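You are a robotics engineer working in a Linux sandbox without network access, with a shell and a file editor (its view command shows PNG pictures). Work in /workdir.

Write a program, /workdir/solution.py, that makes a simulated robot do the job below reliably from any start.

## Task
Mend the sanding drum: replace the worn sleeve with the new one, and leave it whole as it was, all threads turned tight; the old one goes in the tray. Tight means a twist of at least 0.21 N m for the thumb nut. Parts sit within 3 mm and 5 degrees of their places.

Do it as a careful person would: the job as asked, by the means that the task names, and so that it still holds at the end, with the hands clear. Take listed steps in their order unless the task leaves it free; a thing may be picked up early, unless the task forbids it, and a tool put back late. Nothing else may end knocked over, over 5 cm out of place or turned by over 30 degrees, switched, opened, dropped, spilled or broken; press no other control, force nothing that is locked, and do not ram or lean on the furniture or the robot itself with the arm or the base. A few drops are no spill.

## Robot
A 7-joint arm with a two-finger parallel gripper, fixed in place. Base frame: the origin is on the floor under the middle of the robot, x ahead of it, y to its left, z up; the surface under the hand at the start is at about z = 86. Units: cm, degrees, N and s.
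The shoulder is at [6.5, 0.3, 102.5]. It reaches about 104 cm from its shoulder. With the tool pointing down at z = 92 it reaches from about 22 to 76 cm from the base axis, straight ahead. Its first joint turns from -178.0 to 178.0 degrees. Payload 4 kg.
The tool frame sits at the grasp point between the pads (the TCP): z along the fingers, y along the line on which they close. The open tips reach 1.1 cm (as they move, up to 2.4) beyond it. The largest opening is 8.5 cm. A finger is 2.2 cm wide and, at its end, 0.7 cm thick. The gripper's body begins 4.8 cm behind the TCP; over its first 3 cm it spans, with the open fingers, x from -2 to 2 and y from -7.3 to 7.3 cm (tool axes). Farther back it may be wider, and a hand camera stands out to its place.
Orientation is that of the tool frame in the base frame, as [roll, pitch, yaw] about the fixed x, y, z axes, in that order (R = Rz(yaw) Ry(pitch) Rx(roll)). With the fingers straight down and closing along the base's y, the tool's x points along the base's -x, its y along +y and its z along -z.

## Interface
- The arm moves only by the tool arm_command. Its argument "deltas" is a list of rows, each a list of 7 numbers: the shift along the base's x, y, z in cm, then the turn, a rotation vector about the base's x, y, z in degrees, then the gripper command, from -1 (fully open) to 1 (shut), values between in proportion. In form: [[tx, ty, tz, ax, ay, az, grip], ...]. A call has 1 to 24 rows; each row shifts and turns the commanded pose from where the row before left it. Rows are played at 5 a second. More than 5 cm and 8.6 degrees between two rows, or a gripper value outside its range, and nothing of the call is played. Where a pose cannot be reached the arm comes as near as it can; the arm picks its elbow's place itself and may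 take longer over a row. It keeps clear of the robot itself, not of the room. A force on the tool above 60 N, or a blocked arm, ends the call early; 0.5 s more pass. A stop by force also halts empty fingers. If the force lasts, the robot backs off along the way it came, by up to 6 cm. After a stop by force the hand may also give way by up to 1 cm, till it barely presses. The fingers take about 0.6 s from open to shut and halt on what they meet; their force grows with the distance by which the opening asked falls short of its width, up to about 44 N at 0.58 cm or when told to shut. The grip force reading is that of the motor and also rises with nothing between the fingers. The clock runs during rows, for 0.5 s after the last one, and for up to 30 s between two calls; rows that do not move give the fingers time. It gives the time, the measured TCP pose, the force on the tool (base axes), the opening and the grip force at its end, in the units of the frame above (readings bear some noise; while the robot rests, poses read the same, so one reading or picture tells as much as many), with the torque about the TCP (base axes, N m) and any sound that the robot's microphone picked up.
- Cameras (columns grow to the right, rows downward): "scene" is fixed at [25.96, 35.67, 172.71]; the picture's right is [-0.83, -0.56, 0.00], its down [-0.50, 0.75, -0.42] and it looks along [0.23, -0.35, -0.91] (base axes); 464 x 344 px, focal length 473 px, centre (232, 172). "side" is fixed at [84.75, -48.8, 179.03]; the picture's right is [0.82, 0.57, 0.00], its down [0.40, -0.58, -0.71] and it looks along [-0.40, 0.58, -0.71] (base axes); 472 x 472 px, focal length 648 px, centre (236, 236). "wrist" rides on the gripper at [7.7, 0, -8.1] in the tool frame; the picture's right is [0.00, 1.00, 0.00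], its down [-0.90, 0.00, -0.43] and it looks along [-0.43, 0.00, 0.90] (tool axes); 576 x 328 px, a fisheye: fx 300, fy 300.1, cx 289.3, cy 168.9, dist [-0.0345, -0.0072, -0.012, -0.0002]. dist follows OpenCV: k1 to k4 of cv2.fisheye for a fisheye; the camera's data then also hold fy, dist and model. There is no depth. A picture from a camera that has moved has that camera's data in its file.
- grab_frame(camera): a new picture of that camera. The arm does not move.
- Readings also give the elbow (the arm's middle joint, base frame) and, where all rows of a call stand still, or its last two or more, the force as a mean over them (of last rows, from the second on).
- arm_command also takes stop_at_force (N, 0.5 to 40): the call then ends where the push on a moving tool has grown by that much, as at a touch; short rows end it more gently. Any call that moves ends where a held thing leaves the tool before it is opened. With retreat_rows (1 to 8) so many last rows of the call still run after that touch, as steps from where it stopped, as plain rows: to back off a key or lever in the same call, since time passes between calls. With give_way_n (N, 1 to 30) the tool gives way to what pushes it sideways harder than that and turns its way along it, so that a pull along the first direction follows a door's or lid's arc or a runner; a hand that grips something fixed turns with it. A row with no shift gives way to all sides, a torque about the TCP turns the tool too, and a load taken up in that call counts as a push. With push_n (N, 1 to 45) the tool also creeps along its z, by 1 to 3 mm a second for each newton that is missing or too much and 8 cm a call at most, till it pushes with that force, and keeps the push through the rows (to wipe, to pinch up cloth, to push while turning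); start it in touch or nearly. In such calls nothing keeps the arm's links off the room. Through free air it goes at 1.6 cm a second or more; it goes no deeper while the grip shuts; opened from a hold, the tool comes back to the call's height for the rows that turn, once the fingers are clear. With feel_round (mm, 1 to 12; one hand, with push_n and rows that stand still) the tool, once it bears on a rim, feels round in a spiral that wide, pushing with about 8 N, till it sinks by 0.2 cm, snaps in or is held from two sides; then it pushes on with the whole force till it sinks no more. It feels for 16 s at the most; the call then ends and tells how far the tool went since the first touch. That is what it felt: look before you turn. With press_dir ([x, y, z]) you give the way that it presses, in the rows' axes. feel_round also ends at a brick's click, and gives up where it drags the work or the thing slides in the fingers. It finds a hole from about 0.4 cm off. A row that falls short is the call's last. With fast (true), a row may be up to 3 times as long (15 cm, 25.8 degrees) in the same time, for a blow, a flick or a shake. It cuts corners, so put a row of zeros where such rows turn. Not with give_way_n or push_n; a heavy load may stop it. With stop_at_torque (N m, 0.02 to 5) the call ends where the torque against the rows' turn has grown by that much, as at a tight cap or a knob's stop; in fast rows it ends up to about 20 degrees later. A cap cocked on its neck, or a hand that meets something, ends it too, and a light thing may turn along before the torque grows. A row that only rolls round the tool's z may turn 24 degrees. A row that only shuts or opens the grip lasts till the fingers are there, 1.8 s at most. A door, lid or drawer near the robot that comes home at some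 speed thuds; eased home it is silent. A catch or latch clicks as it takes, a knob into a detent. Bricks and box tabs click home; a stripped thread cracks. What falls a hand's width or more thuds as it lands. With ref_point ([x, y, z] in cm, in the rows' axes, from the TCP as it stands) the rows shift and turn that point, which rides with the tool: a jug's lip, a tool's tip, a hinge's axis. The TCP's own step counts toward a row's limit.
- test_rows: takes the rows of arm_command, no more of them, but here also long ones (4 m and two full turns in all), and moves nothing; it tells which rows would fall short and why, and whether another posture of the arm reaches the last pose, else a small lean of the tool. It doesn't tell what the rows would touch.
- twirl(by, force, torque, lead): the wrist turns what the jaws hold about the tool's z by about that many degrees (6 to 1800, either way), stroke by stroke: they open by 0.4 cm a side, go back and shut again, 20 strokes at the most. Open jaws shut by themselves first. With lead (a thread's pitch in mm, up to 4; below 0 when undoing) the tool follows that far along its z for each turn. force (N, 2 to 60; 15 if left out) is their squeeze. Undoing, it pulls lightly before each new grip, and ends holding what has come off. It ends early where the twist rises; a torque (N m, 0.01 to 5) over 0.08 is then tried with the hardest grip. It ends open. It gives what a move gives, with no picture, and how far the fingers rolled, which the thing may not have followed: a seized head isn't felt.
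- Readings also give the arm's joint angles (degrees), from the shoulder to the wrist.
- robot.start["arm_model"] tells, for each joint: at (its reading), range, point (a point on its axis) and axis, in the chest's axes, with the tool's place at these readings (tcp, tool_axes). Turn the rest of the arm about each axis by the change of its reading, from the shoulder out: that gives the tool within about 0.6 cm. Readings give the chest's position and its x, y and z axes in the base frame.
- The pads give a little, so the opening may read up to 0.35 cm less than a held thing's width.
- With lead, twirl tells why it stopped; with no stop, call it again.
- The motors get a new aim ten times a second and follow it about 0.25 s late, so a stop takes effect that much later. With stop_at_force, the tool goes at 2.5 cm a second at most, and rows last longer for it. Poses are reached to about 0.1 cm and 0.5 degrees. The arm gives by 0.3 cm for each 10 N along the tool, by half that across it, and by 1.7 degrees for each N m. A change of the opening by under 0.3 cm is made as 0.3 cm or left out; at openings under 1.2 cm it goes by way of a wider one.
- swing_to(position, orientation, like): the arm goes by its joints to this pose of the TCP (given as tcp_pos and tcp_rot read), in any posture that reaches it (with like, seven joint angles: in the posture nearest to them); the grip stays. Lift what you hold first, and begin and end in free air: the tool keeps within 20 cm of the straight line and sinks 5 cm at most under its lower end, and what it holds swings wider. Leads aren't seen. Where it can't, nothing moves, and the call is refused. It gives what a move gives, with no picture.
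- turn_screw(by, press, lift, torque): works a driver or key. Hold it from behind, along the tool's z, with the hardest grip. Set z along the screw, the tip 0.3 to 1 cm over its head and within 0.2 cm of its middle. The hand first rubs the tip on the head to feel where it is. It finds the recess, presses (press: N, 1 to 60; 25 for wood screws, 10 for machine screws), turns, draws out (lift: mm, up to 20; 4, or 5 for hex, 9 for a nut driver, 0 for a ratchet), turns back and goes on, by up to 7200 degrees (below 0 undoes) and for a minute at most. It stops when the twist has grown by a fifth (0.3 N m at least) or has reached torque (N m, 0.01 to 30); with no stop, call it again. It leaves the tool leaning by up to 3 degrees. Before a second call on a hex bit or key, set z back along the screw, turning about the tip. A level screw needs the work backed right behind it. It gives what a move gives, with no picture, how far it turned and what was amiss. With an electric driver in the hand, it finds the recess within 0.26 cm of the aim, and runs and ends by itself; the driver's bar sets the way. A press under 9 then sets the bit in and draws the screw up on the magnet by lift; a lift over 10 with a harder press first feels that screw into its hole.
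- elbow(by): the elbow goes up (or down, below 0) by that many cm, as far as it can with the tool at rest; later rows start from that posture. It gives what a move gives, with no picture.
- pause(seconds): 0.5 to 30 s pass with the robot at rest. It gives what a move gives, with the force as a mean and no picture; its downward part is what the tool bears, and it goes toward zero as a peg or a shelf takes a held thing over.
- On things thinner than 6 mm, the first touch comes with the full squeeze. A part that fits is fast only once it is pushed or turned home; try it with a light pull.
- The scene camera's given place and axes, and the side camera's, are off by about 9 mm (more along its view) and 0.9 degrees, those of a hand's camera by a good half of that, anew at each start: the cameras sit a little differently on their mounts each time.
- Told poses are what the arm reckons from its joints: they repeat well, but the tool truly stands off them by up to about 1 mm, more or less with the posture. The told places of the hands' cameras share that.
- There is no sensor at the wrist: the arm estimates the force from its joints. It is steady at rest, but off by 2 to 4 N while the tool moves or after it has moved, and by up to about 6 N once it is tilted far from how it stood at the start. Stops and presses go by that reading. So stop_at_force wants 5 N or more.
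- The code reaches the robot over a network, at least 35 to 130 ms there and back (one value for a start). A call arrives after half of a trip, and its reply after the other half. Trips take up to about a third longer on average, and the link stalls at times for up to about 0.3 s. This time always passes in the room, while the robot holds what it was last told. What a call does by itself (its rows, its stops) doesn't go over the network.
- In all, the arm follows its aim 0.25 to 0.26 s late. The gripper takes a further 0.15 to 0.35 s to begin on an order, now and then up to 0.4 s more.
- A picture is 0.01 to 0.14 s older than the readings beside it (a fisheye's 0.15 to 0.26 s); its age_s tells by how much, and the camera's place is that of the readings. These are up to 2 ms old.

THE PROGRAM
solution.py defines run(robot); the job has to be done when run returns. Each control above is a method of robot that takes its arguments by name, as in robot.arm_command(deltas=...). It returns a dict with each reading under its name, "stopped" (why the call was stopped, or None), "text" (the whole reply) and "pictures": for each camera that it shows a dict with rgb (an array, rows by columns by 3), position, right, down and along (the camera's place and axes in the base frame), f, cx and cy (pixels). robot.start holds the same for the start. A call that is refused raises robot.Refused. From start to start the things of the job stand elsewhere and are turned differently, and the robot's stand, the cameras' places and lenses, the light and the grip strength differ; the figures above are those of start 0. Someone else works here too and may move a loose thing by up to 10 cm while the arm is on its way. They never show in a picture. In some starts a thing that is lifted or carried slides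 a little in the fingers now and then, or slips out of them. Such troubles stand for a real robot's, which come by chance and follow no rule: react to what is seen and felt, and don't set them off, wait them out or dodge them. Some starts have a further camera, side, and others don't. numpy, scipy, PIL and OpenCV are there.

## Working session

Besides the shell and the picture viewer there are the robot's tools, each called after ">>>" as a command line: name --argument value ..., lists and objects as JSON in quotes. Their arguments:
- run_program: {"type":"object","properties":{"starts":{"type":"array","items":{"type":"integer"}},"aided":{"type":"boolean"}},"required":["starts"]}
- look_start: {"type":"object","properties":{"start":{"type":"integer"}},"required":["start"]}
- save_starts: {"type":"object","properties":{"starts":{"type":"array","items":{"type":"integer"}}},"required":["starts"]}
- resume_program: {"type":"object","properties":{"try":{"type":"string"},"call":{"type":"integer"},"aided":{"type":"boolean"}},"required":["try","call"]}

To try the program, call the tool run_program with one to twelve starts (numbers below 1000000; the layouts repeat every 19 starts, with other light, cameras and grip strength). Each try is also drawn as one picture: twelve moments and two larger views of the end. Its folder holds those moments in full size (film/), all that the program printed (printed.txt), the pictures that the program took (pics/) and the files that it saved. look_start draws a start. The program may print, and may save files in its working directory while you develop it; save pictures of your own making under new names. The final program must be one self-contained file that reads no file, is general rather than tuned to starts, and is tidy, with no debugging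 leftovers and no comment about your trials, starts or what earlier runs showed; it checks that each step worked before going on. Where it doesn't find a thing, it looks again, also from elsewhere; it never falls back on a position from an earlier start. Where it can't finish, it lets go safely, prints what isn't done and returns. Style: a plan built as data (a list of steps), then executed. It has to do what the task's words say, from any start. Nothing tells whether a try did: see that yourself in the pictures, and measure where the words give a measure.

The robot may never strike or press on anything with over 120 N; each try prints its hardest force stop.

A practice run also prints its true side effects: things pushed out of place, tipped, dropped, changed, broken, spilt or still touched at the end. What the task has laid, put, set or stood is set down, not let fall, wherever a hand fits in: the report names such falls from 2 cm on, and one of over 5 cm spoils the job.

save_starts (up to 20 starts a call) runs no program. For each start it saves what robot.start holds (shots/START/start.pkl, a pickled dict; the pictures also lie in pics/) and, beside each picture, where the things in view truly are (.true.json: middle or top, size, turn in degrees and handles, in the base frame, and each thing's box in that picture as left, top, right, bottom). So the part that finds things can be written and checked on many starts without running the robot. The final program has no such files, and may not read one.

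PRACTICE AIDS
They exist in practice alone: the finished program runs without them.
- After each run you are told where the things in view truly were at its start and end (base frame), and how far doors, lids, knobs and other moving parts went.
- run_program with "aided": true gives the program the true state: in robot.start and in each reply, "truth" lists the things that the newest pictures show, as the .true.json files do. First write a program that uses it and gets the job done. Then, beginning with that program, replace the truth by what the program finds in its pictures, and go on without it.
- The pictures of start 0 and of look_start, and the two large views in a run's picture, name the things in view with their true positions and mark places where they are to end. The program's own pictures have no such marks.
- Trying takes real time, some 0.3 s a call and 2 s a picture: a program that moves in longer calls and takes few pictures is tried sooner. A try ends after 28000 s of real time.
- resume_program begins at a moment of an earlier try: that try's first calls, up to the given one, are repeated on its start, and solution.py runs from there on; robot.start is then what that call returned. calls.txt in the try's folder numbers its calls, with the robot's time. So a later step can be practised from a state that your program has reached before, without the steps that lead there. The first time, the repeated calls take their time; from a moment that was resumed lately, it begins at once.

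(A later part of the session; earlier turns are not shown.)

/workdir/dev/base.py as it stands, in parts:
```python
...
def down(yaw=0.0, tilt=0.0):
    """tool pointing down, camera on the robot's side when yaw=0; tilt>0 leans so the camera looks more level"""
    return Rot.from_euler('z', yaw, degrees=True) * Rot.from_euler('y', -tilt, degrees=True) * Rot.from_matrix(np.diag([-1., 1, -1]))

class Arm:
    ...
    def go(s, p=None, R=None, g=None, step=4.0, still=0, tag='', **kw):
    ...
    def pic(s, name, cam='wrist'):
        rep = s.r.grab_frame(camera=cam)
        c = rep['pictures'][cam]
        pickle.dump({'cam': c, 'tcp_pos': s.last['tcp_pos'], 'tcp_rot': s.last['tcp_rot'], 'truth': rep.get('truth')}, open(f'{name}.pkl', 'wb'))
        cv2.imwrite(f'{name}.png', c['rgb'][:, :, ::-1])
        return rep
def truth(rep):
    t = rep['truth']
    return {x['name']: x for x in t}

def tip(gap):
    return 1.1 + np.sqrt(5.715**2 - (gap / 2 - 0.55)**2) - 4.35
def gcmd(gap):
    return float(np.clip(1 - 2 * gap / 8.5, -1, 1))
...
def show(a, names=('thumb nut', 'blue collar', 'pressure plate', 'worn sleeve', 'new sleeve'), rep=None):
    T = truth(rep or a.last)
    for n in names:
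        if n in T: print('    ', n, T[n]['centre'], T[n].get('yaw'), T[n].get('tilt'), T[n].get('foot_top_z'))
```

>>> resume_program --try "003_start0" --call 20 --aided true

```text
start 0: the program ran to its end; ended at 337 s after 72 calls; force stops 0; side effects: none; picture: runs/004_start0/film.png
truly, at the start (base frame, cm): new sleeve middle [58.3, 21.5, 88.5], turned -117.0 degrees; pressure plate middle [52.4, 8.0, 95.6], turned -90.0 degrees; blue collar middle [52.4, 8.0, 96.8], turned -90.0 degrees; thumb nut middle [52.4, 8.0, 98.3], turned -90.0 degrees; worn sleeve middle [52.4, 8.0, 92.5], turned -90.0 degrees; drum scrap top [45.7, 23.3, 86.4], turned -92.0 degrees; tray middle [45.7, 23.3, 87.2], turned -92.0 degrees; vice jaw middle [38.4, -15.0, 93.0], slid to 0.0 (shut 0.0, open 8.0); vice screw bar middle [30.9, -15.0, 90.6], turned to 0.0 degrees (shut 0.0, open 200.0); pencil middle [65.5, 23.0, 86.4], turned -85.0 degrees
truly, at the end (base frame, cm): new sleeve middle [58.3, 21.5, 88.5], turned -117.0 degrees; pressure plate middle [48.0, -2.0, 86.6], turned -90.0 degrees; blue collar middle [55.0, -1.0, 86.5], turned -90.0 degrees; thumb nut middle [59.9, -1.0, 86.9], turned -90.0 degrees; worn sleeve middle [45.7, 23.2, 88.9], turned -95.0 degrees; drum scrap top [45.7, 23.3, 86.4], turned -92.0 degrees; tray middle [45.7, 23.3, 87.2], turned -92.0 degrees; open wax tin middle [70.0, 0.0, 87.1], turned -90.0 degrees; pencil middle [65.5, 23.0, 86.4], turned -85.0 degrees; vice jaw middle [38.4, -15.0, 93.0], slid to 0.0 (shut 0.0, open 8.0); vice screw bar middle [30.9, -15.0, 90.6], turned to 0.0 degrees (shut 0.0, open 200.0); sander switch middle [84.5, 5.0, 91.5], turned to -10.0 degrees (shut -10.0, open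 10.0); sanding disc middle [87.6, 19.0, 99.0], turned to 0.0 degrees (shut 0.0, open 360.0); pine offcut middle [67.0, 40.0, 87.0], turned -80.0 degrees; finishing sponge middle [73.0, -23.0, 87.6]; wooden mallet middle [81.0, -8.0, 89.0], turned 2.0 degrees
truly, parts that move: vice jaw slides from 0 (shut) to 80 (open) mm: 0 at the start, 0 to 0 on the way, 0 at the end; vice screw bar turns from 0 (shut) to 200 (open) degrees: 0 at the start, 0 to 0 on the way, 0 at the end; sander switch turns from -10 (shut) to 10 (open) degrees: -10 at the start, -10 to -10 on the way, -10 at the end; sanding disc turns from 0 (shut) to 360 (open) degrees: 0 at the start, 0 to 0 on the way, 0 at the end
39, 8.01, 105.01] [-180.0, 0.2, 0.1] F [-1.3, 0.8, -0.5] T [-0.05, -0.26, 0.03] gap 5.34 20.8 stop None J [-6.6, 24.9, -25.7, 76.5, 10.6, 81.1, -18.6]
     thumb nut [59.9, -1.0, 86.9] -90.0 0 [86.0, 87.9]
     blue collar [55.0, -1.0, 86.5] -90.0 0 [86.0, 87.1]
     pressure plate [48.0, -2.0, 86.6] -90.0 0 [86.0, 87.3]
     worn sleeve [52.4, 8.0, 102.0] -90.0 1 [99.5, 104.6]
     new sleeve [58.3, 21.5, 88.5] -117.0 0 [86.0, 91.0]
 t 325.1 p [45.77, 23.35, 104.49] [179.9, 0.1, 0.1] F [0.6, -1.3, -1.5] T [0.37, 0.04, -0.04] gap 5.34 20.2 stop None J [11.4, 24.2, -29.3, 79.2, 11.8, 79.8, -40.6]
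 t 326.4 p [45.67, 23.27, 92.66] [-180.0, 0.1, 0.2] F [0.5, -0.4, -1.5] T [0.23, 0.06, 0.07] gap 5.34 19.6 stop None J [12.6, 29.9, -26.6, 93.4, 14.8, 60.2, -43.4]
touch t 328.1 p [45.84, 23.27, 91.76] [-180.0, 0.2, 0.1] F [-0.4, 0.1, 0.5] T [0.09, -0.09, 0.09] gap 5.34 20.7 stop stopped in row 6: the force on the tool changed by as much as was asked; the commanded pose now lies on the row's line, as far along as the tool got J [12.8, 30.7, -26.2, 94.0, 15.1, 59.0, -43.6]
stopped in row 6: the force on the tool changed by as much as was asked; the commanded pose now lies on the row's line, as far along as the tool got
 t 330.0 p [45.72, 23.25, 91.77] [-180.0, 0.2, 0.1] F [0.4, -0.6, -1.0] T [0.18, -0.05, 0.06] gap 7.1 0.0 stop None J [12.8, 30.6, -26.2, 94.2, 15.1, 58.9, -43.5]
 t 330.9 p [45.63, 23.37, 95.62] [-179.9, 0.1, 0.1] F [-0.7, 1.3, -1.6] T [-0.07, -0.26, -0.07] gap 7.1 0.1 stop None J [12.5, 27.9, -26.8, 90.5, 13.4, 64.9, -42.3]
     thumb nut [59.9, -1.0, 86.9] -90.0 0 [86.0, 87.9]
     blue collar [55.0, -1.0, 86.5] -90.0 0 [86.0, 87.1]
     pressure plate [48.0, -2.0, 86.6] -90.0 0 [86.0, 87.3]
     worn sleeve [45.7, 23.2, 88.9] -95.0 0 [86.4, 91.4]
     new sleeve [58.3, 21.5, 88.5] -117.0 0 [86.0, 91.0]
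 t 332.5 p [45.73, 23.27, 104.51] [-179.9, 0.1, 0.1] F [-0.3, 0.1, -0.6] T [0.06, -0.03, 0.03] gap 7.1 0.1 stop None J [12.4, 23.7, -27.3, 79.4, 10.7, 79.5, -39.5]
 t 334.1 p [52.43, 8.0, 102.97] [-179.9, 0.1, -0.2] F [-0.3, 1.1, 0.3] T [-0.11, -0.01, -0.16] gap 8.5 0.2 stop None J [-6.5, 25.4, -25.2, 79.5, 10.7, 77.5, -19.0]
 t 335.6 p [56.31, 8.05, 100.98] [179.8, 19.9, -0.2] F [0.1, 0.4, -1.1] T [0.03, -0.08, -0.14] gap 8.5 0.1 stop None J [-0.6, 47.3, -22.2, 47.4, 10.8, 106.8, -16.4]
 t 337.1 p [52.45, 7.93, 106.02] [179.8, 0.0, 0.3] F [-0.7, 0.5, -0.3] T [-0.02, -0.07, -0.09] gap 8.5 0.0 stop None J [-5.8, 24.4, -24.6, 75.1, 10.2, 82.6, -17.8]
```

```bash
cd /workdir; grep -E "^(swing|twirl| t |touch|gap|pull)" runs/004_start0/printed.txt | sed 's/stop stopped in.*J/STOP J/; s/J \[.*//' | cut -c1-150 | grep -E "touch|gap 5|pull|43\.|4[0-9]\.[0-9] stop"; cat > dev/sheet.py <<'E'
import sys,cv2,numpy as np
d=sys.argv[1]; cols=int(sys.argv[2]); sc=float(sys.argv[3]); x0,x1,y0,y1=map(int,sys.argv[4].split(','))
ims=[]
for k in sys.argv[5:]:
    im=cv2.imread(f'{d}/{k}.png' if not k.endswith('.png') else k)
    im=cv2.resize(im[y0:y1,x0:x1],None,fx=sc,fy=sc,interpolation=cv2.INTER_CUBIC)
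    cv2.putText(im,k[-24:],(4,14),0,0.5,(0,255,0),1); ims.append(im)
while len(ims)%cols: ims.append(ims[0]*0)
cv2.imwrite('/workdir/dev/t.png',np.vstack([np.hstack(ims[i:i+cols]) for i in range(0,len(ims),cols)]))
E
python3 dev/sheet.py runs/004_start0 4 1.6 170,410,70,328 n_up2 c_0 c_2 p_0 p_2 s_0 s_3 d_0 d_1 put_60_-1 put_55_-1 put_48_-2
```

```text
 t 256.2 p [52.37, 7.97, 104.55] [179.5, 0.8, -139.9] F [0.3, -0.6, -1.6] T [-0.01, -0.08, 0.02] gap 3.12 43.4 stop None 
 t 260.4 p [52.39, 8.03, 104.48] [-179.9, 0.0, 90.2] F [-0.6, 0.0, -1.0] T [0.03, -0.16, 0.01] gap 3.12 44.1 stop None 
 t 263.4 p [52.38, 8.03, 104.49] [-179.8, -0.1, 0.1] F [0.0, 0.2, -2.4] T [0.04, -0.04, 0.03] gap 3.12 43.7 stop None 
 t 264.8 p [60.03, -1.02, 104.52] [-179.7, 0.0, 0.0] F [-0.8, 1.9, -0.1] T [-0.25, -0.26, -0.02] gap 3.12 43.9 stop None 
 t 266.2 p [59.97, -0.98, 89.87] [-179.8, -0.2, 0.0] F [0.3, -0.7, -0.6] T [0.08, -0.09, 0.02] gap 3.12 44.0 stop None 
touch t 268.1 p [59.97, -0.98, 88.76] [-179.8, -0.1, 0.0] F [1.3, -1.4, -0.6] T [0.2, 0.07, 0.08] gap 3.12 43.8 STOP 
 t 277.3 p [52.41, 8.03, 98.93] [179.8, 0.0, -0.1] F [-1.4, -0.6, 0.7] T [0.09, -0.28, -0.09] gap 2.18 43.5 stop None 
 t 279.1 p [52.4, 7.98, 103.04] [179.8, 0.0, -0.1] F [-0.3, -0.4, -0.5] T [0.24, -0.15, -0.09] gap 2.18 43.4 stop None 
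 t 280.4 p [55.03, -1.04, 104.43] [179.9, 0.1, -0.1] F [1.1, 0.8, -0.2] T [-0.1, 0.13, -0.05] gap 2.18 43.9 stop None 
 t 282.0 p [54.99, -0.9, 89.63] [179.8, 0.0, -0.1] F [-0.2, -0.7, 0.5] T [0.14, -0.02, 0.08] gap 2.18 43.4 stop None 
touch t 283.9 p [54.94, -1.05, 88.61] [179.8, 0.1, -0.1] F [-1.6, 0.4, 1.0] T [-0.07, -0.17, 0.11] gap 2.18 43.7 STOP 
 t 292.4 p [52.4, 8.04, 98.05] [-180.0, 0.2, 0.1] F [-0.8, -1.2, 0.9] T [0.14, -0.14, 0.1] gap 2.81 44.2 stop None 
 t 294.2 p [52.37, 8.0, 102.98] [-180.0, 0.2, 0.1] F [-0.8, -1.2, -2.2] T [0.33, -0.24, -0.16] gap 2.81 43.7 stop None 
 t 295.5 p [48.02, -1.96, 104.56] [-179.9, 0.1, 0.1] F [1.2, 0.4, -1.3] T [0.08, 0.21, -0.03] gap 2.81 44.1 stop None 
 t 297.0 p [48.0, -2.04, 90.04] [-180.0, 0.2, 0.1] F [0.1, -1.0, -0.1] T [0.17, 0.05, 0.04] gap 2.81 44.5 stop None 
touch t 298.9 p [47.99, -1.97, 89.06] [-180.0, 0.2, 0.1] F [-1.2, -0.1, 0.6] T [0.03, -0.07, 0.1] gap 2.81 43.7 STOP 
gap 5.9 t 308.9 p [52.42, 7.97, 95.2] [-180.0, 0.2, 0.1] F [-0.5, -0.4, -0.8] T [0.05, -0.14, 0.0] gap 5.89 0.0 stop None 
gap 5.6 t 310.3 p [52.42, 7.97, 95.19] [-180.0, 0.2, 0.1] F [-0.5, -0.5, -0.8] T [0.06, -0.15, 0.0] gap 5.58 0.0 stop None 
gap 5.3 t 311.7 p [52.42, 7.97, 95.2] [-180.0, 0.2, 0.1] F [-0.6, -0.5, -0.6] T [0.08, -0.14, -0.01] gap 5.42 8.2 stop None 
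gap 5.0 t 313.3 p [52.42, 7.97, 95.2] [-180.0, 0.2, 0.1] F [-0.6, -0.5, -0.8] T [0.06, -0.14, 0.0] gap 5.54 27.4 stop None 
pull t 314.9 p [52.42, 8.03, 95.71] [-180.0, 0.2, 0.1] F [0.1, -1.5, -1.5] T [0.13, -0.01, -0.02] gap 5.54 27.6 stop None 
pull t 316.5 p [52.38, 7.99, 96.57] [-180.0, 0.2, 0.1] F [-1.1, -1.4, -1.8] T [0.06, -0.04, -0.01] gap 5.38 21.3 stop None 
pull t 318.3 p [52.4, 7.96, 97.2] [180.0, 0.4, 0.1] F [3.2, -0.3, -16.1] T [0.12, -0.04, -0.02] gap 5.34 20.4 stop None 
pull t 320.8 p [52.41, 8.12, 100.81] [-180.0, 0.1, 0.1] F [-0.8, 0.1, 1.1] T [0.14, -0.18, -0.1] gap 5.34 21.0 stop None 
pull t 322.2 p [52.36, 7.95, 100.97] [-180.0, 0.2, 0.1] F [0.7, 0.3, -1.0] T [0.06, 0.06, -0.12] gap 5.34 21.0 stop None 
 t 323.4 p [52.39, 8.01, 105.01] [-180.0, 0.2, 0.1] F [-1.3, 0.8, -0.5] T [-0.05, -0.26, 0.03] gap 5.34 20.8 stop None 
 t 325.1 p [45.77, 23.35, 104.49] [179.9, 0.1, 0.1] F [0.6, -1.3, -1.5] T [0.37, 0.04, -0.04] gap 5.34 20.2 stop None 
 t 326.4 p [45.67, 23.27, 92.66] [-180.0, 0.1, 0.2] F [0.5, -0.4, -1.5] T [0.23, 0.06, 0.07] gap 5.34 19.6 stop None 
touch t 328.1 p [45.84, 23.27, 91.76] [-180.0, 0.2, 0.1] F [-0.4, 0.1, 0.5] T [0.09, -0.09, 0.09] gap 5.34 20.7 STOP 
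```

View /workdir/dev/t.png

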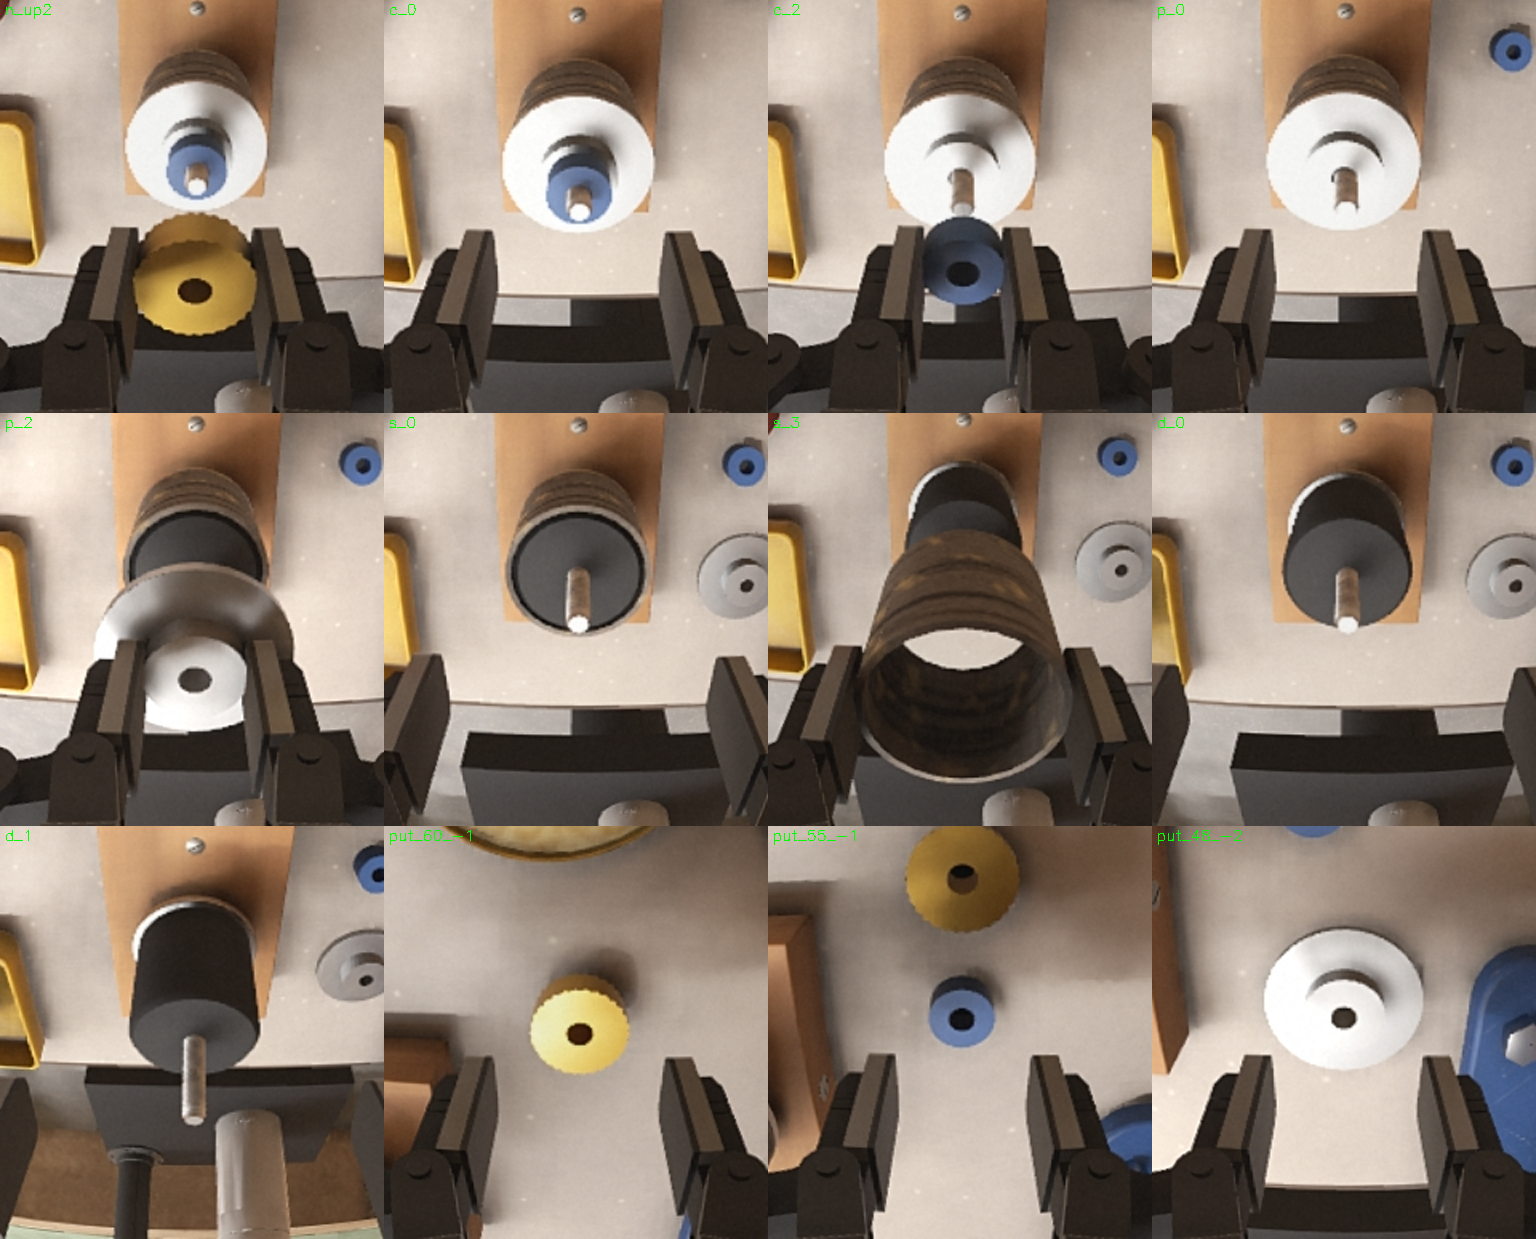

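```bash
cd /workdir; grep -A1 -E "^pull" runs/004_start0/printed.txt | cut -c1-150 | grep -v "^--"; grep -B1 -A6 -E "gap 5.0" runs/004_start0/printed.txt | grep worn; cat dev/base.py > solution.py; cat >> solution.py <<'E'
def run(robot):
    a = Arm(robot); a.g = -1
    c = np.array([52.4, 8.0])
    def take(xy, z, og, g=1):
        a.go([*xy, 104.5], down(180), g=gcmd(og)); a.go([*xy, z + 4]); a.pic(f'take_{int(xy[0])}_{int(xy[1])}')
        a.go([*xy, z], step=1.5, still=2); a.go(g=g, still=3, tag='grip'); a.go([*xy, 104.5]); show(a, rep=a.pic(f'held_{int(xy[0])}_{int(xy[1])}'))
    def lower(z0, z1, name):
        a.go([*c, 104.5], still=1); a.go([*c, z0], still=3); show(a, [name], rep=a.pic('over_' + name[:3]))
        rep = a.go([*c, z1], stop_at_force=6, step=0.3, tag='touch'); show(a, [name], rep=a.pic('touch_' + name[:3]))
    take([58.3, 21.5], 91.2, 7.0, gcmd(5.15))
    lower(104.2, 94.6, 'new sleeve')
    a.go(g=gcmd(7), still=3); a.go([*c, 104.5]); show(a, rep=a.pic('on_sleeve'))
    take([48.0, -2.0], 86.65 + tip(2.8), 4.2)
    lower(102.5, 97.4, 'pressure plate')
    a.go(g=gcmd(4.2), still=3); a.go([*c, 104.5]); show(a, rep=a.pic('on_plate'))
    take([55.0, -1.0], 86.2 + tip(2.2), 3.6)
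    lower(102.5, 98.3, 'blue collar')
    a.go(g=gcmd(3.6), still=3); a.go([*c, 104.5]); show(a, rep=a.pic('on_collar'))
    take([59.9, -1.0], 86.3 + tip(3.1), 4.5)
    lower(102.5, 100, 'thumb nut')
    for k in range(3):
        rep = a.take(robot.twirl(by=1200, force=30, torque=0.3, lead=1.25), 'twirl'); print(rep['text'].split('chest axes')[1])
        show(a, ['thumb nut'], rep=a.pic(f'v_t{k}'))
        if rep['stopped']: break
    a.g = gcmd(rep['finger_gap'])
    a.go([*c, 108])
E
```

```text
pull t 314.9 p [52.42, 8.03, 95.71] [-180.0, 0.2, 0.1] F [0.1, -1.5, -1.5] T [0.13, -0.01, -0.02] gap 5.54 27.6 stop None J [-6.8, 29.0, -25.4, 88.1, 
     worn sleeve [52.4, 8.1, 93.0] -90.0 0 [90.5, 95.5]
pull t 316.5 p [52.38, 7.99, 96.57] [-180.0, 0.2, 0.1] F [-1.1, -1.4, -1.8] T [0.06, -0.04, -0.01] gap 5.38 21.3 stop None J [-6.9, 28.5, -25.5, 87.3,
     worn sleeve [52.4, 8.0, 93.8] -90.0 0 [91.3, 96.3]
pull t 318.3 p [52.4, 7.96, 97.2] [180.0, 0.4, 0.1] F [3.2, -0.3, -16.1] T [0.12, -0.04, -0.02] gap 5.34 20.4 stop None J [-6.9, 28.2, -25.5, 86.4, 12
     worn sleeve [52.4, 8.0, 94.5] -90.0 0 [92.0, 97.0]
pull t 320.8 p [52.41, 8.12, 100.81] [-180.0, 0.1, 0.1] F [-0.8, 0.1, 1.1] T [0.14, -0.18, -0.1] gap 5.34 21.0 stop None J [-6.8, 26.3, -25.8, 82.3, 1
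     worn sleeve [52.4, 8.1, 97.9] -90.0 1 [95.3, 100.4]
pull t 322.2 p [52.36, 7.95, 100.97] [-180.0, 0.2, 0.1] F [0.7, 0.3, -1.0] T [0.06, 0.06, -0.12] gap 5.34 21.0 stop None J [-7.0, 26.2, -25.7, 82.2, 1
     worn sleeve [52.4, 8.0, 98.0] -90.0 1 [95.5, 100.6]
     worn sleeve [52.4, 8.0, 92.5] -90.0 0 [90.0, 95.0]
```

>>> resume_program --try "004_start0" --call 72 --aided true

```text
start 0: the program ran to its end; ended at 572 s after 64 calls; force stops 0; side effects: none; picture: runs/005_start0/film.png
truly, at the start (base frame, cm): new sleeve middle [58.3, 21.5, 88.5], turned -117.0 degrees; pressure plate middle [52.4, 8.0, 95.6], turned -90.0 degrees; blue collar middle [52.4, 8.0, 96.8], turned -90.0 degrees; thumb nut middle [52.4, 8.0, 98.3], turned -90.0 degrees; worn sleeve middle [52.4, 8.0, 92.5], turned -90.0 degrees; drum scrap top [45.7, 23.3, 86.4], turned -92.0 degrees; tray middle [45.7, 23.3, 87.2], turned -92.0 degrees; vice jaw middle [38.4, -15.0, 93.0], slid to 0.0 (shut 0.0, open 8.0); vice screw bar middle [30.9, -15.0, 90.6], turned to 0.0 degrees (shut 0.0, open 200.0); pencil middle [65.5, 23.0, 86.4], turned -85.0 degrees
truly, at the end (base frame, cm): new sleeve middle [62.2, -7.5, 88.7], turned 4.0 degrees; pressure plate middle [42.0, -1.1, 86.6], turned -88.0 degrees; blue collar middle [52.4, 8.0, 95.5], turned -96.0 degrees; thumb nut middle [52.4, 8.0, 98.3], turned -98.0 degrees; worn sleeve middle [52.4, 8.0, 92.5], turned -86.0 degrees; drum scrap top [45.7, 23.3, 86.4], turned -92.0 degrees; tray middle [45.7, 23.3, 87.2], turned -92.0 degrees; open wax tin middle [70.0, 0.0, 87.1], turned -90.0 degrees; pencil middle [65.5, 23.0, 86.4], turned -85.0 degrees; vice jaw middle [38.4, -15.0, 93.0], slid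 to 0.0 (shut 0.0, open 8.0); vice screw bar middle [30.9, -15.0, 90.6], turned to 0.0 degrees (shut 0.0, open 200.0); sander switch middle [84.5, 5.0, 91.5], turned to -10.0 degrees (shut -10.0, open 10.0); sanding disc middle [87.6, 19.0, 99.0], turned to 0.0 degrees (shut 0.0, open 360.0); pine offcut middle [67.0, 40.0, 87.0], turned -80.0 degrees; finishing sponge middle [73.0, -23.0, 87.6]; wooden mallet middle [81.0, -8.0, 89.0], turned 2.0 degrees
truly, parts that move: vice jaw slides from 0 (shut) to 80 (open) mm: 0 at the start, 0 to 0 on the way, 0 at the end; vice screw bar turns from 0 (shut) to 200 (open) degrees: 0 at the start, 0 to 0 on the way, 0 at the end; sander switch turns from -10 (shut) to 10 (open) degrees: -10 at the start, -10 to -10 on the way, -10 at the end; sanding disc turns from 0 (shut) to 360 (open) degrees: 0 at the start, 0 to 0 on the way, 0 at the end
0.09] gap 3.12 43.5 stop None J [-12.7, 40.8, -21.0, 79.9, 16.0, 61.8, -11.5]
 t 380.9 p [59.91, -1.09, 104.15] [179.9, -0.1, -0.2] F [0.1, 0.6, -1.7] T [-0.02, 0.0, 0.06] gap 3.12 44.0 stop None J [-12.2, 34.2, -21.8, 62.3, 12.2, 85.4, -7.2]
     thumb nut [59.9, -1.1, 102.1] -98.0 0 [101.1, 103.0]
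     blue collar [52.4, 8.0, 95.5] -96.0 0 [95.0, 96.1]
     pressure plate [42.0, -1.1, 86.6] -88.0 0 [86.0, 87.3]
     worn sleeve [52.4, 8.0, 92.5] -86.0 0 [90.0, 95.0]
     new sleeve [62.2, -7.5, 88.7] 4.0 90 [85.1, 92.3]
 t 382.5 p [52.39, 7.96, 104.45] [179.9, -0.1, -0.2] F [-1.6, -1.3, -1.5] T [0.27, -0.36, -0.06] gap 3.12 44.2 stop None J [-6.5, 24.8, -25.6, 77.6, 10.7, 79.9, -19.0]
 t 383.9 p [52.4, 7.98, 102.5] [179.9, -0.1, -0.2] F [-0.6, 0.3, -1.3] T [0.04, -0.21, -0.04] gap 3.12 44.4 stop None J [-6.5, 25.4, -25.3, 80.3, 11.0, 76.6, -19.3]
     thumb nut [52.4, 8.0, 100.4] -98.0 0 [99.5, 101.4]
touch t 386.0 p [52.42, 7.97, 101.16] [179.9, -0.1, -0.2] F [0.6, 0.1, 0.3] T [0.2, 0.08, -0.05] gap 3.08 44.1 stop stopped in row 7: the force on the tool changed by as much as was asked; the commanded pose now lies on the row's line, as far along as the tool got J [-6.4, 26.0, -25.0, 82.0, 11.2, 74.4, -19.6]
     thumb nut [52.4, 8.0, 99.1] -98.0 0 [98.1, 100.0]
twirl t 450.2 p [52.4, 7.94, 100.9] [179.1, -0.3, -150.2] F [-0.4, -0.6, -0.3] T [0.24, -0.07, 0.05] gap 4.72 0.0 stop None J [27.0, 25.3, 27.6, 83.2, -12.5, 75.2, -148.4]
: [[1.0, 0.0, 0.0], [0.0, 1.0, 0.0], [0.0, 0.0, 1.0]]
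fingers rolled: 870.0
strokes: 6
     thumb nut [52.4, 8.0, 98.8] 112.0 0 [97.8, 99.7]
twirl t 515.3 p [52.43, 7.92, 100.69] [179.1, -0.5, 159.9] F [-1.2, 0.5, -0.2] T [-0.04, -0.2, 0.04] gap 4.68 0.0 stop None J [50.2, 38.7, 75.0, 84.9, -38.3, 85.3, -175.2]
: [[1.0, 0.0, 0.0], [0.0, 1.0, 0.0], [0.0, 0.0, 1.0]]
fingers rolled: 770.0
strokes: 5
     thumb nut [52.4, 8.0, 98.5] 56.0 0 [97.6, 99.5]
twirl t 571.0 p [52.41, 7.94, 100.57] [179.7, 1.3, -114.9] F [-1.6, -0.1, -1.4] T [0.18, -0.33, 0.04] gap 4.56 0.1 stop the twist at the wrist rose to the torque asked for J [37.3, 27.4, 44.6, 85.2, -20.9, 75.4, -105.5]
: [[1.0, 0.0, 0.0], [0.0, 1.0, 0.0], [0.0, 0.0, 1.0]]
fingers rolled: 501.0
strokes: 5
stopped: the twist at the wrist rose to the torque asked for
     thumb nut [52.4, 8.0, 98.3] -98.0 0 [97.4, 99.3]
 t 572.2 p [52.32, 8.01, 108.01] [179.8, 1.3, -114.9] F [-0.6, -0.6, -1.4] T [0.31, -0.02, -0.01] gap 4.56 0.2 stop None J [36.9, 24.8, 45.3, 74.6, -18.7, 87.3, -108.4]
```

```bash
cd /workdir; wc -l runs/004_start0/calls.txt; sed -n '70,74p;$p' runs/004_start0/calls.txt; head -5 runs/005_start0/printed.txt | cut -c1-170
```

```text
92 runs/004_start0/calls.txt
70 315.0 s grab_frame
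71 316.5 s arm_command
72 316.6 s grab_frame
73 318.3 s arm_command
74 318.4 s grab_frame
92 337.1 s arm_command
 t 316.2 p [58.26, 21.58, 104.54] [179.9, 0.0, -0.2] F [-1.2, -1.0, -1.2] T [0.33, -0.15, -0.01] gap 6.98 0.1 stop None J [11.9, 38.7, -24.0, 54.1, 14.8, 89.7, -31.3]
 t 317.4 p [58.29, 21.46, 95.19] [179.9, 0.0, -0.1] F [-0.1, -1.2, 0.5] T [0.27, -0.07, -0.05] gap 6.98 0.1 stop None J [9.9, 41.4, -24.7, 67.1, 16.7, 74.8, -33.6]
 t 319.2 p [58.37, 21.48, 91.17] [180.0, 0.0, -0.1] F [-0.4, -0.4, 2.2] T [0.16, -0.19, 0.07] gap 6.98 0.1 stop None J [10.0, 43.4, -23.8, 71.1, 17.4, 69.0, -34.4]
grip t 321.3 p [58.37, 21.47, 91.21] [180.0, 0.0, -0.1] F [-0.4, -0.5, 2.6] T [0.16, -0.19, 0.07] gap 5.42 13.6 stop None J [10.0, 43.4, -23.9, 71.1, 17.3, 69.0, -34.4]
 t 323.4 p [58.26, 21.58, 104.32] [179.9, 0.0, -0.1] F [-0.1, 0.0, -1.5] T [0.07, -0.15, 0.04] gap 5.42 13.7 stop None J [11.9, 38.7, -23.8, 54.4, 14.7, 89.4, -31.2]
```

>>> resume_program --try "004_start0" --call 92 --aided true

```text
start 0: the program ran to its end; ended at 594 s after 65 calls; force stops 0; side effects: none; picture: runs/006_start0/film.png
truly, at the start (base frame, cm): new sleeve middle [58.3, 21.5, 88.5], turned -117.0 degrees; pressure plate middle [52.4, 8.0, 95.6], turned -90.0 degrees; blue collar middle [52.4, 8.0, 96.8], turned -90.0 degrees; thumb nut middle [52.4, 8.0, 98.3], turned -90.0 degrees; worn sleeve middle [52.4, 8.0, 92.5], turned -90.0 degrees; drum scrap top [45.7, 23.3, 86.4], turned -92.0 degrees; tray middle [45.7, 23.3, 87.2], turned -92.0 degrees; vice jaw middle [38.4, -15.0, 93.0], slid to 0.0 (shut 0.0, open 8.0); vice screw bar middle [30.9, -15.0, 90.6], turned to 0.0 degrees (shut 0.0, open 200.0); pencil middle [65.5, 23.0, 86.4], turned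 -85.0 degrees
truly, at the end (base frame, cm): new sleeve middle [52.4, 8.0, 92.5], turned -117.0 degrees; pressure plate middle [42.0, -1.1, 86.6], turned -88.0 degrees; blue collar middle [52.4, 8.0, 95.5], turned -90.0 degrees; thumb nut middle [52.4, 8.0, 98.3], turned -97.0 degrees; worn sleeve middle [45.7, 23.3, 88.9], turned -90.0 degrees; drum scrap top [45.8, 23.3, 86.4], turned -92.0 degrees; tray middle [45.8, 23.3, 87.2], turned -92.0 degrees; open wax tin middle [70.0, 0.0, 87.1], turned -90.0 degrees; pencil middle [65.5, 23.0, 86.4], turned -85.0 degrees; vice jaw middle [38.4, -15.0, 93.0], slid to 0.0 (shut 0.0, open 8.0); vice screw bar middle [30.9, -15.0, 90.6], turned to 0.0 degrees (shut 0.0, open 200.0); sander switch middle [84.5, 5.0, 91.5], turned to -10.0 degrees (shut -10.0, open 10.0); sanding disc middle [87.6, 19.0, 99.0], turned to 0.0 degrees (shut 0.0, open 360.0); pine offcut middle [67.0, 40.0, 87.0], turned -80.0 degrees; finishing sponge middle [73.0, -23.0, 87.6]; wooden mallet middle [81.0, -8.0, 89.0], turned 2.0 degrees
truly, parts that move: vice jaw slides from 0 (shut) to 80 (open) mm: 0 at the start, 0 to 0 on the way, 0 at the end; vice screw bar turns from 0 (shut) to 200 (open) degrees: 0 at the start, 0 to 0 on the way, 0 at the end; sander switch turns from -10 (shut) to 10 (open) degrees: -10 at the start, -10 to -10 on the way, -10 at the end; sanding disc turns from 0 (shut) to 360 (open) degrees: 0 at the start, 0 to 0 on the way, 0 at the end
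0.07] gap 3.08 44.4 stop None J [-13.1, 41.1, -21.0, 80.0, 15.5, 61.8, -10.9]
 t 400.1 p [59.91, -1.01, 104.54] [180.0, 0.0, -0.3] F [-1.0, -0.4, -1.5] T [0.34, -0.16, -0.02] gap 3.08 44.2 stop None J [-12.0, 34.2, -21.5, 61.5, 11.9, 86.3, -7.2]
     thumb nut [59.9, -1.0, 102.8] -97.0 1 [101.9, 103.8]
     blue collar [52.4, 8.0, 95.5] -90.0 0 [95.0, 96.1]
     pressure plate [42.0, -1.1, 86.6] -88.0 0 [86.0, 87.3]
     worn sleeve [45.7, 23.3, 88.9] -90.0 0 [86.4, 91.4]
     new sleeve [52.4, 8.0, 92.5] -117.0 0 [90.0, 95.0]
 t 401.6 p [52.44, 8.06, 104.48] [180.0, 0.0, -0.3] F [0.1, -1.4, -2.4] T [0.19, -0.11, 0.14] gap 3.08 44.4 stop None J [-6.3, 24.9, -25.3, 77.4, 10.5, 80.0, -19.0]
 t 403.1 p [52.39, 7.92, 102.5] [180.0, 0.0, -0.3] F [0.5, -0.6, -0.6] T [0.09, 0.12, -0.01] gap 3.08 44.1 stop None J [-6.5, 25.4, -25.0, 80.3, 10.7, 76.6, -19.2]
     thumb nut [52.4, 7.9, 100.8] -97.0 1 [99.8, 101.7]
touch t 405.6 p [52.39, 7.97, 100.81] [180.0, 0.0, -0.3] F [-0.8, 0.8, 0.8] T [-0.05, -0.11, 0.05] gap 3.08 43.8 stop stopped in row 9: the force on the tool changed by as much as was asked; the commanded pose now lies on the row's line, as far along as the tool got J [-6.3, 26.0, -24.6, 82.5, 11.0, 73.8, -19.5]
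     thumb nut [52.4, 8.0, 99.1] -98.0 0 [98.1, 100.0]
twirl t 470.4 p [52.4, 7.98, 100.55] [-179.8, -0.1, -151.0] F [-0.8, 0.4, 0.0] T [0.13, -0.18, -0.03] gap 4.56 0.0 stop None J [28.2, 25.1, 28.2, 84.3, -11.8, 73.6, -150.0]
: [[1.0, 0.0, 0.0], [0.0, 1.0, 0.0], [0.0, 0.0, 1.0]]
fingers rolled: 870.0
strokes: 6
     thumb nut [52.4, 8.0, 98.8] 111.0 0 [97.8, 99.7]
twirl t 535.6 p [52.36, 7.99, 100.26] [179.9, -0.5, 158.9] F [0.2, 0.9, -0.6] T [0.01, -0.11, -0.02] gap 4.68 0.1 stop None J [51.2, 40.4, 77.1, 85.1, -39.4, 86.0, -175.3]
: [[1.0, 0.0, 0.0], [0.0, 1.0, 0.0], [0.0, 0.0, 1.0]]
fingers rolled: 770.0
strokes: 5
     thumb nut [52.4, 8.0, 98.5] 59.0 0 [97.6, 99.5]
twirl t 593.2 p [52.43, 7.98, 100.05] [179.6, 0.2, -116.3] F [-0.2, 0.0, 0.5] T [0.14, -0.04, 0.04] gap 4.64 0.2 stop the twist at the wrist rose to the torque asked for J [38.7, 28.6, 46.6, 85.1, -21.5, 75.6, -106.4]
: [[1.0, 0.0, 0.0], [0.0, 1.0, 0.0], [0.0, 0.0, 1.0]]
fingers rolled: 501.0
strokes: 5
stopped: the twist at the wrist rose to the torque asked for
     thumb nut [52.4, 8.0, 98.3] -97.0 0 [97.4, 99.3]
 t 594.4 p [52.34, 8.06, 108.1] [179.7, 0.3, -116.2] F [-0.8, 0.0, -0.8] T [0.11, -0.22, -0.04] gap 4.64 0.1 stop None J [38.2, 25.7, 47.4, 73.8, -19.0, 88.5, -109.4]
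```

```bash
cd /workdir; grep -E "^(swing|twirl| t |touch|grip)|pressure" runs/006_start0/printed.txt | sed 's/stop stopped in.*J/STOP J/; s/J \[.*//; s/T \[[^]]*\]//' | cut -c1-130 | head -42; python3 dev/sheet.py runs/006_start0 4 1.3 140,440,40,328 take_58_21 held_58_21 over_new on_sleeve take_48_-2 over_blu over_thu touch_thu
```

```text
 t 336.7 p [58.33, 21.46, 104.58] [180.0, -0.2, 0.2] F [-0.6, -0.2, -0.4]  gap 6.98 0.0 stop None 
 t 338.7 p [58.29, 21.61, 95.2] [179.9, -0.2, 0.3] F [-1.0, -0.3, -1.7]  gap 6.98 0.1 stop None 
 t 340.4 p [58.27, 21.46, 91.18] [179.9, -0.1, 0.3] F [0.6, -0.3, 0.2]  gap 6.98 0.1 stop None 
grip t 342.8 p [58.27, 21.46, 91.22] [-180.0, -0.1, -0.1] F [-1.1, 0.0, -0.1]  gap 5.42 13.7 stop None 
 t 344.2 p [58.31, 21.44, 104.49] [-180.0, -0.1, -0.1] F [-0.1, -1.0, 1.1]  gap 5.42 13.9 stop None 
     pressure plate [48.0, -2.0, 86.6] -90.0 0 [86.0, 87.3]
 t 346.0 p [52.39, 8.05, 104.48] [-180.0, -0.1, -0.1] F [-0.2, 1.0, -1.8]  gap 5.42 13.8 stop None 
 t 347.4 p [52.44, 8.06, 104.19] [-180.0, -0.1, -0.1] F [-1.3, -0.2, 0.0]  gap 5.42 14.0 stop None 
touch t 353.0 p [52.36, 7.98, 96.91] [-180.0, -0.1, -0.1] F [0.2, 0.4, 0.4]  gap 5.42 13.7 stop None 
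touch t 354.9 p [52.36, 8.0, 95.65] [-180.0, -0.2, -0.1] F [0.1, -0.2, -0.9]  gap 5.5 15.9 STOP 
 t 356.9 p [52.36, 8.0, 95.65] [-180.0, -0.1, -0.1] F [0.1, -0.1, -0.7]  gap 7.06 0.0 stop None 
 t 358.3 p [52.39, 8.0, 104.54] [-180.0, -0.2, -0.1] F [-0.5, -0.5, -0.2]  gap 7.06 0.1 stop None 
     pressure plate [48.0, -2.0, 86.6] -90.0 0 [86.0, 87.3]
 t 360.1 p [48.06, -1.98, 104.51] [179.9, 0.1, -0.1] F [-0.3, 1.6, -1.4]  gap 4.25 0.0 stop None 
 t 361.4 p [47.97, -1.97, 93.02] [179.9, 0.2, 0.0] F [-0.4, 0.1, -1.1]  gap 4.25 0.0 stop None 
 t 363.1 p [47.98, -2.03, 89.05] [179.9, 0.2, -0.1] F [-0.4, 0.0, 0.8]  gap 4.25 0.0 stop None 
grip t 365.0 p [47.98, -2.03, 89.07] [179.9, 0.1, -0.1] F [-0.4, 0.0, 0.7]  gap 0.0 35.2 stop None 
 t 366.4 p [48.06, -1.95, 104.58] [179.9, -0.1, -0.1] F [-0.3, 0.8, -0.1]  gap 0.0 35.0 stop None 
     pressure plate [42.0, -1.1, 86.6] -88.0 0 [86.0, 87.3]
 t 368.1 p [52.39, 8.02, 104.39] [179.9, 0.2, 0.0] F [-0.4, -0.6, -2.4]  gap 0.0 35.0 stop None 
 t 369.5 p [52.43, 8.0, 102.54] [179.9, 0.1, -0.1] F [-0.3, 0.3, 0.3]  gap 0.0 35.1 stop None 
     pressure plate [42.0, -1.1, 86.6] -88.0 0 [86.0, 87.3]
touch t 372.1 p [52.37, 7.95, 100.77] [179.9, 0.2, -0.1] F [0.0, -1.4, 3.1]  gap 0.0 35.3 STOP 
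     pressure plate [42.0, -1.1, 86.6] -88.0 0 [86.0, 87.3]
 t 374.1 p [52.39, 7.92, 100.8] [179.8, 0.1, -0.1] F [-0.1, 0.5, 1.4]  gap 4.25 0.1 stop None 
 t 374.9 p [52.4, 8.01, 104.44] [179.9, 0.1, -0.2] F [0.6, 0.6, -1.4]  gap 4.25 0.1 stop None 
     pressure plate [42.0, -1.1, 86.6] -88.0 0 [86.0, 87.3]
 t 376.2 p [55.01, -1.06, 104.48] [-179.9, 0.2, 0.5] F [-1.0, 0.8, -0.3]  gap 3.63 0.0 stop None 
 t 377.5 p [55.1, -0.87, 92.69] [179.9, 0.1, 0.5] F [-1.1, 0.6, 0.0]  gap 3.63 0.0 stop None 
 t 379.3 p [54.94, -1.08, 88.66] [180.0, 0.1, 0.5] F [0.6, -0.3, 0.5]  gap 3.63 0.0 stop None 
grip t 381.1 p [54.94, -1.08, 88.67] [180.0, 0.1, 0.5] F [0.7, -0.3, 0.6]  gap 2.18 44.3 stop None 
 t 382.5 p [54.97, -0.96, 104.56] [180.0, 0.0, 0.5] F [-0.1, -0.7, -1.4]  gap 2.18 44.1 stop None 
     pressure plate [42.0, -1.1, 86.6] -88.0 0 [86.0, 87.3]
 t 384.1 p [52.43, 8.01, 104.39] [180.0, 0.0, 0.5] F [-0.4, 0.1, -0.2]  gap 2.18 43.8 stop None 
 t 385.5 p [52.41, 8.04, 102.57] [180.0, 0.1, 0.5] F [-0.9, -0.1, 0.4]  gap 2.18 43.8 stop None 
touch t 389.3 p [52.42, 8.0, 98.25] [179.9, 0.1, 0.5] F [-0.4, 0.5, 0.8]  gap 2.18 44.2 stop None 
 t 391.3 p [52.42, 8.0, 98.31] [180.0, 0.1, 0.5] F [-0.4, 0.5, 1.0]  gap 3.55 0.0 stop None 
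 t 392.3 p [52.35, 7.99, 104.57] [180.0, 0.0, 0.5] F [-0.8, -0.5, -2.1]  gap 3.55 0.1 stop None 
     pressure plate [42.0, -1.1, 86.6] -88.0 0 [86.0, 87.3]
 t 393.6 p [59.97, -1.06, 104.41] [-179.8, 0.2, -0.3] F [-0.1, -0.6, 0.1]  gap 4.49 0.0 stop None 
 t 395.0 p [59.9, -0.91, 92.71] [180.0, 0.0, -0.3] F [0.1, 1.2, -1.4]  gap 4.49 0.1 stop None 
 t 396.8 p [59.85, -1.04, 88.69] [180.0, 0.1, -0.3] F [-0.2, 0.5, -1.8]  gap 4.49 0.0 stop None 
```

View /workdir/dev/t.png

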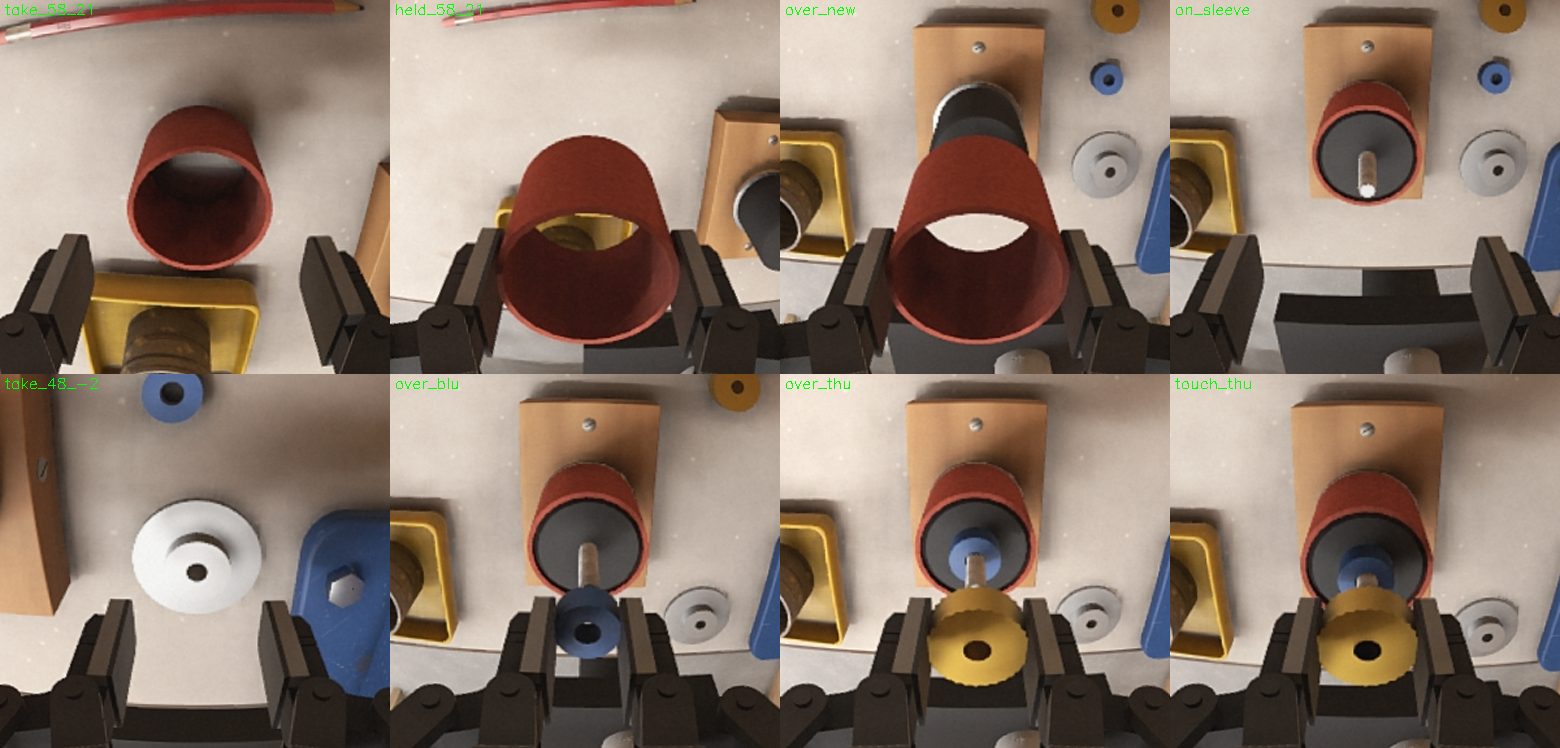

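```bash
cd /workdir; cat dev/base.py > solution.py; cat >> solution.py <<'E'
def att(psi, lean=0):
    return Rot.from_euler('ZY', [psi, -lean], degrees=True) * Rot.from_matrix(np.diag([1., -1, -1]))
def run(robot):
    a = Arm(robot)
    import json
    c = None
    def pol(r, az, z): return [6 + r * np.cos(np.radians(az)), r * np.sin(np.radians(az)), z]
    a.take(robot.swing_to(position=pol(50, 15, 115), orientation=list(att(15, 25).as_euler('xyz', degrees=True)), like=[15, 30, 0, 70, 0, 80, 0]), 'swing')
    T = {}
    for k, (r, az) in enumerate([(50, 15), (50, 35), (50, -8), (58, 12), (42, 12)]):
        a.go(pol(r, az, 115 if r < 55 else 113), att(az, 25), still=2); T.update(truth(a.pic(f'sv{k}')))
    c = np.array(T['thumb nut']['centre']); az = np.degrees(np.arctan2(c[1], c[0] - 6))
    a.go([c[0], c[1], 107], att(az), still=2)
    for k, (dpsi, z, dx, dy) in enumerate([(0, 107, 0, 0), (0, 102.5, 0, 0), (90, 102.5, 0, 0), (90, 107, 0, 0), (-90, 107, 0, 0), (-90, 102.5, 0, 0), (0, 103, 0, 4), (0, 103, 0, -4), (0, 103, -3, 0)]):
        a.go([c[0] + dx, c[1] + dy, z], att(az + dpsi), still=2); a.pic(f'cal{k}')
    a.go([c[0], c[1], 106], att(az), still=2)
    for d in ([0.03, 0, 0], [0.03, 0, 0], [-0.03, 0, 0], [0, 0.05, 0], [0, -0.05, 0], [0, 0, -0.3], [0, 0, -0.3], [0, 0, -0.3], [0, 0, -0.3], [0, 0, -0.3], [0,0,0]):
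        a.take(robot.arm_command(deltas=[d + [0, 0, 0, -1], [0] * 6 + [-1]]), str(d))
    r = robot.test_rows(deltas=[[30, 0, 0, 0, 0, 0, -1]]); print(r)
E
```

```text
(no output)
```

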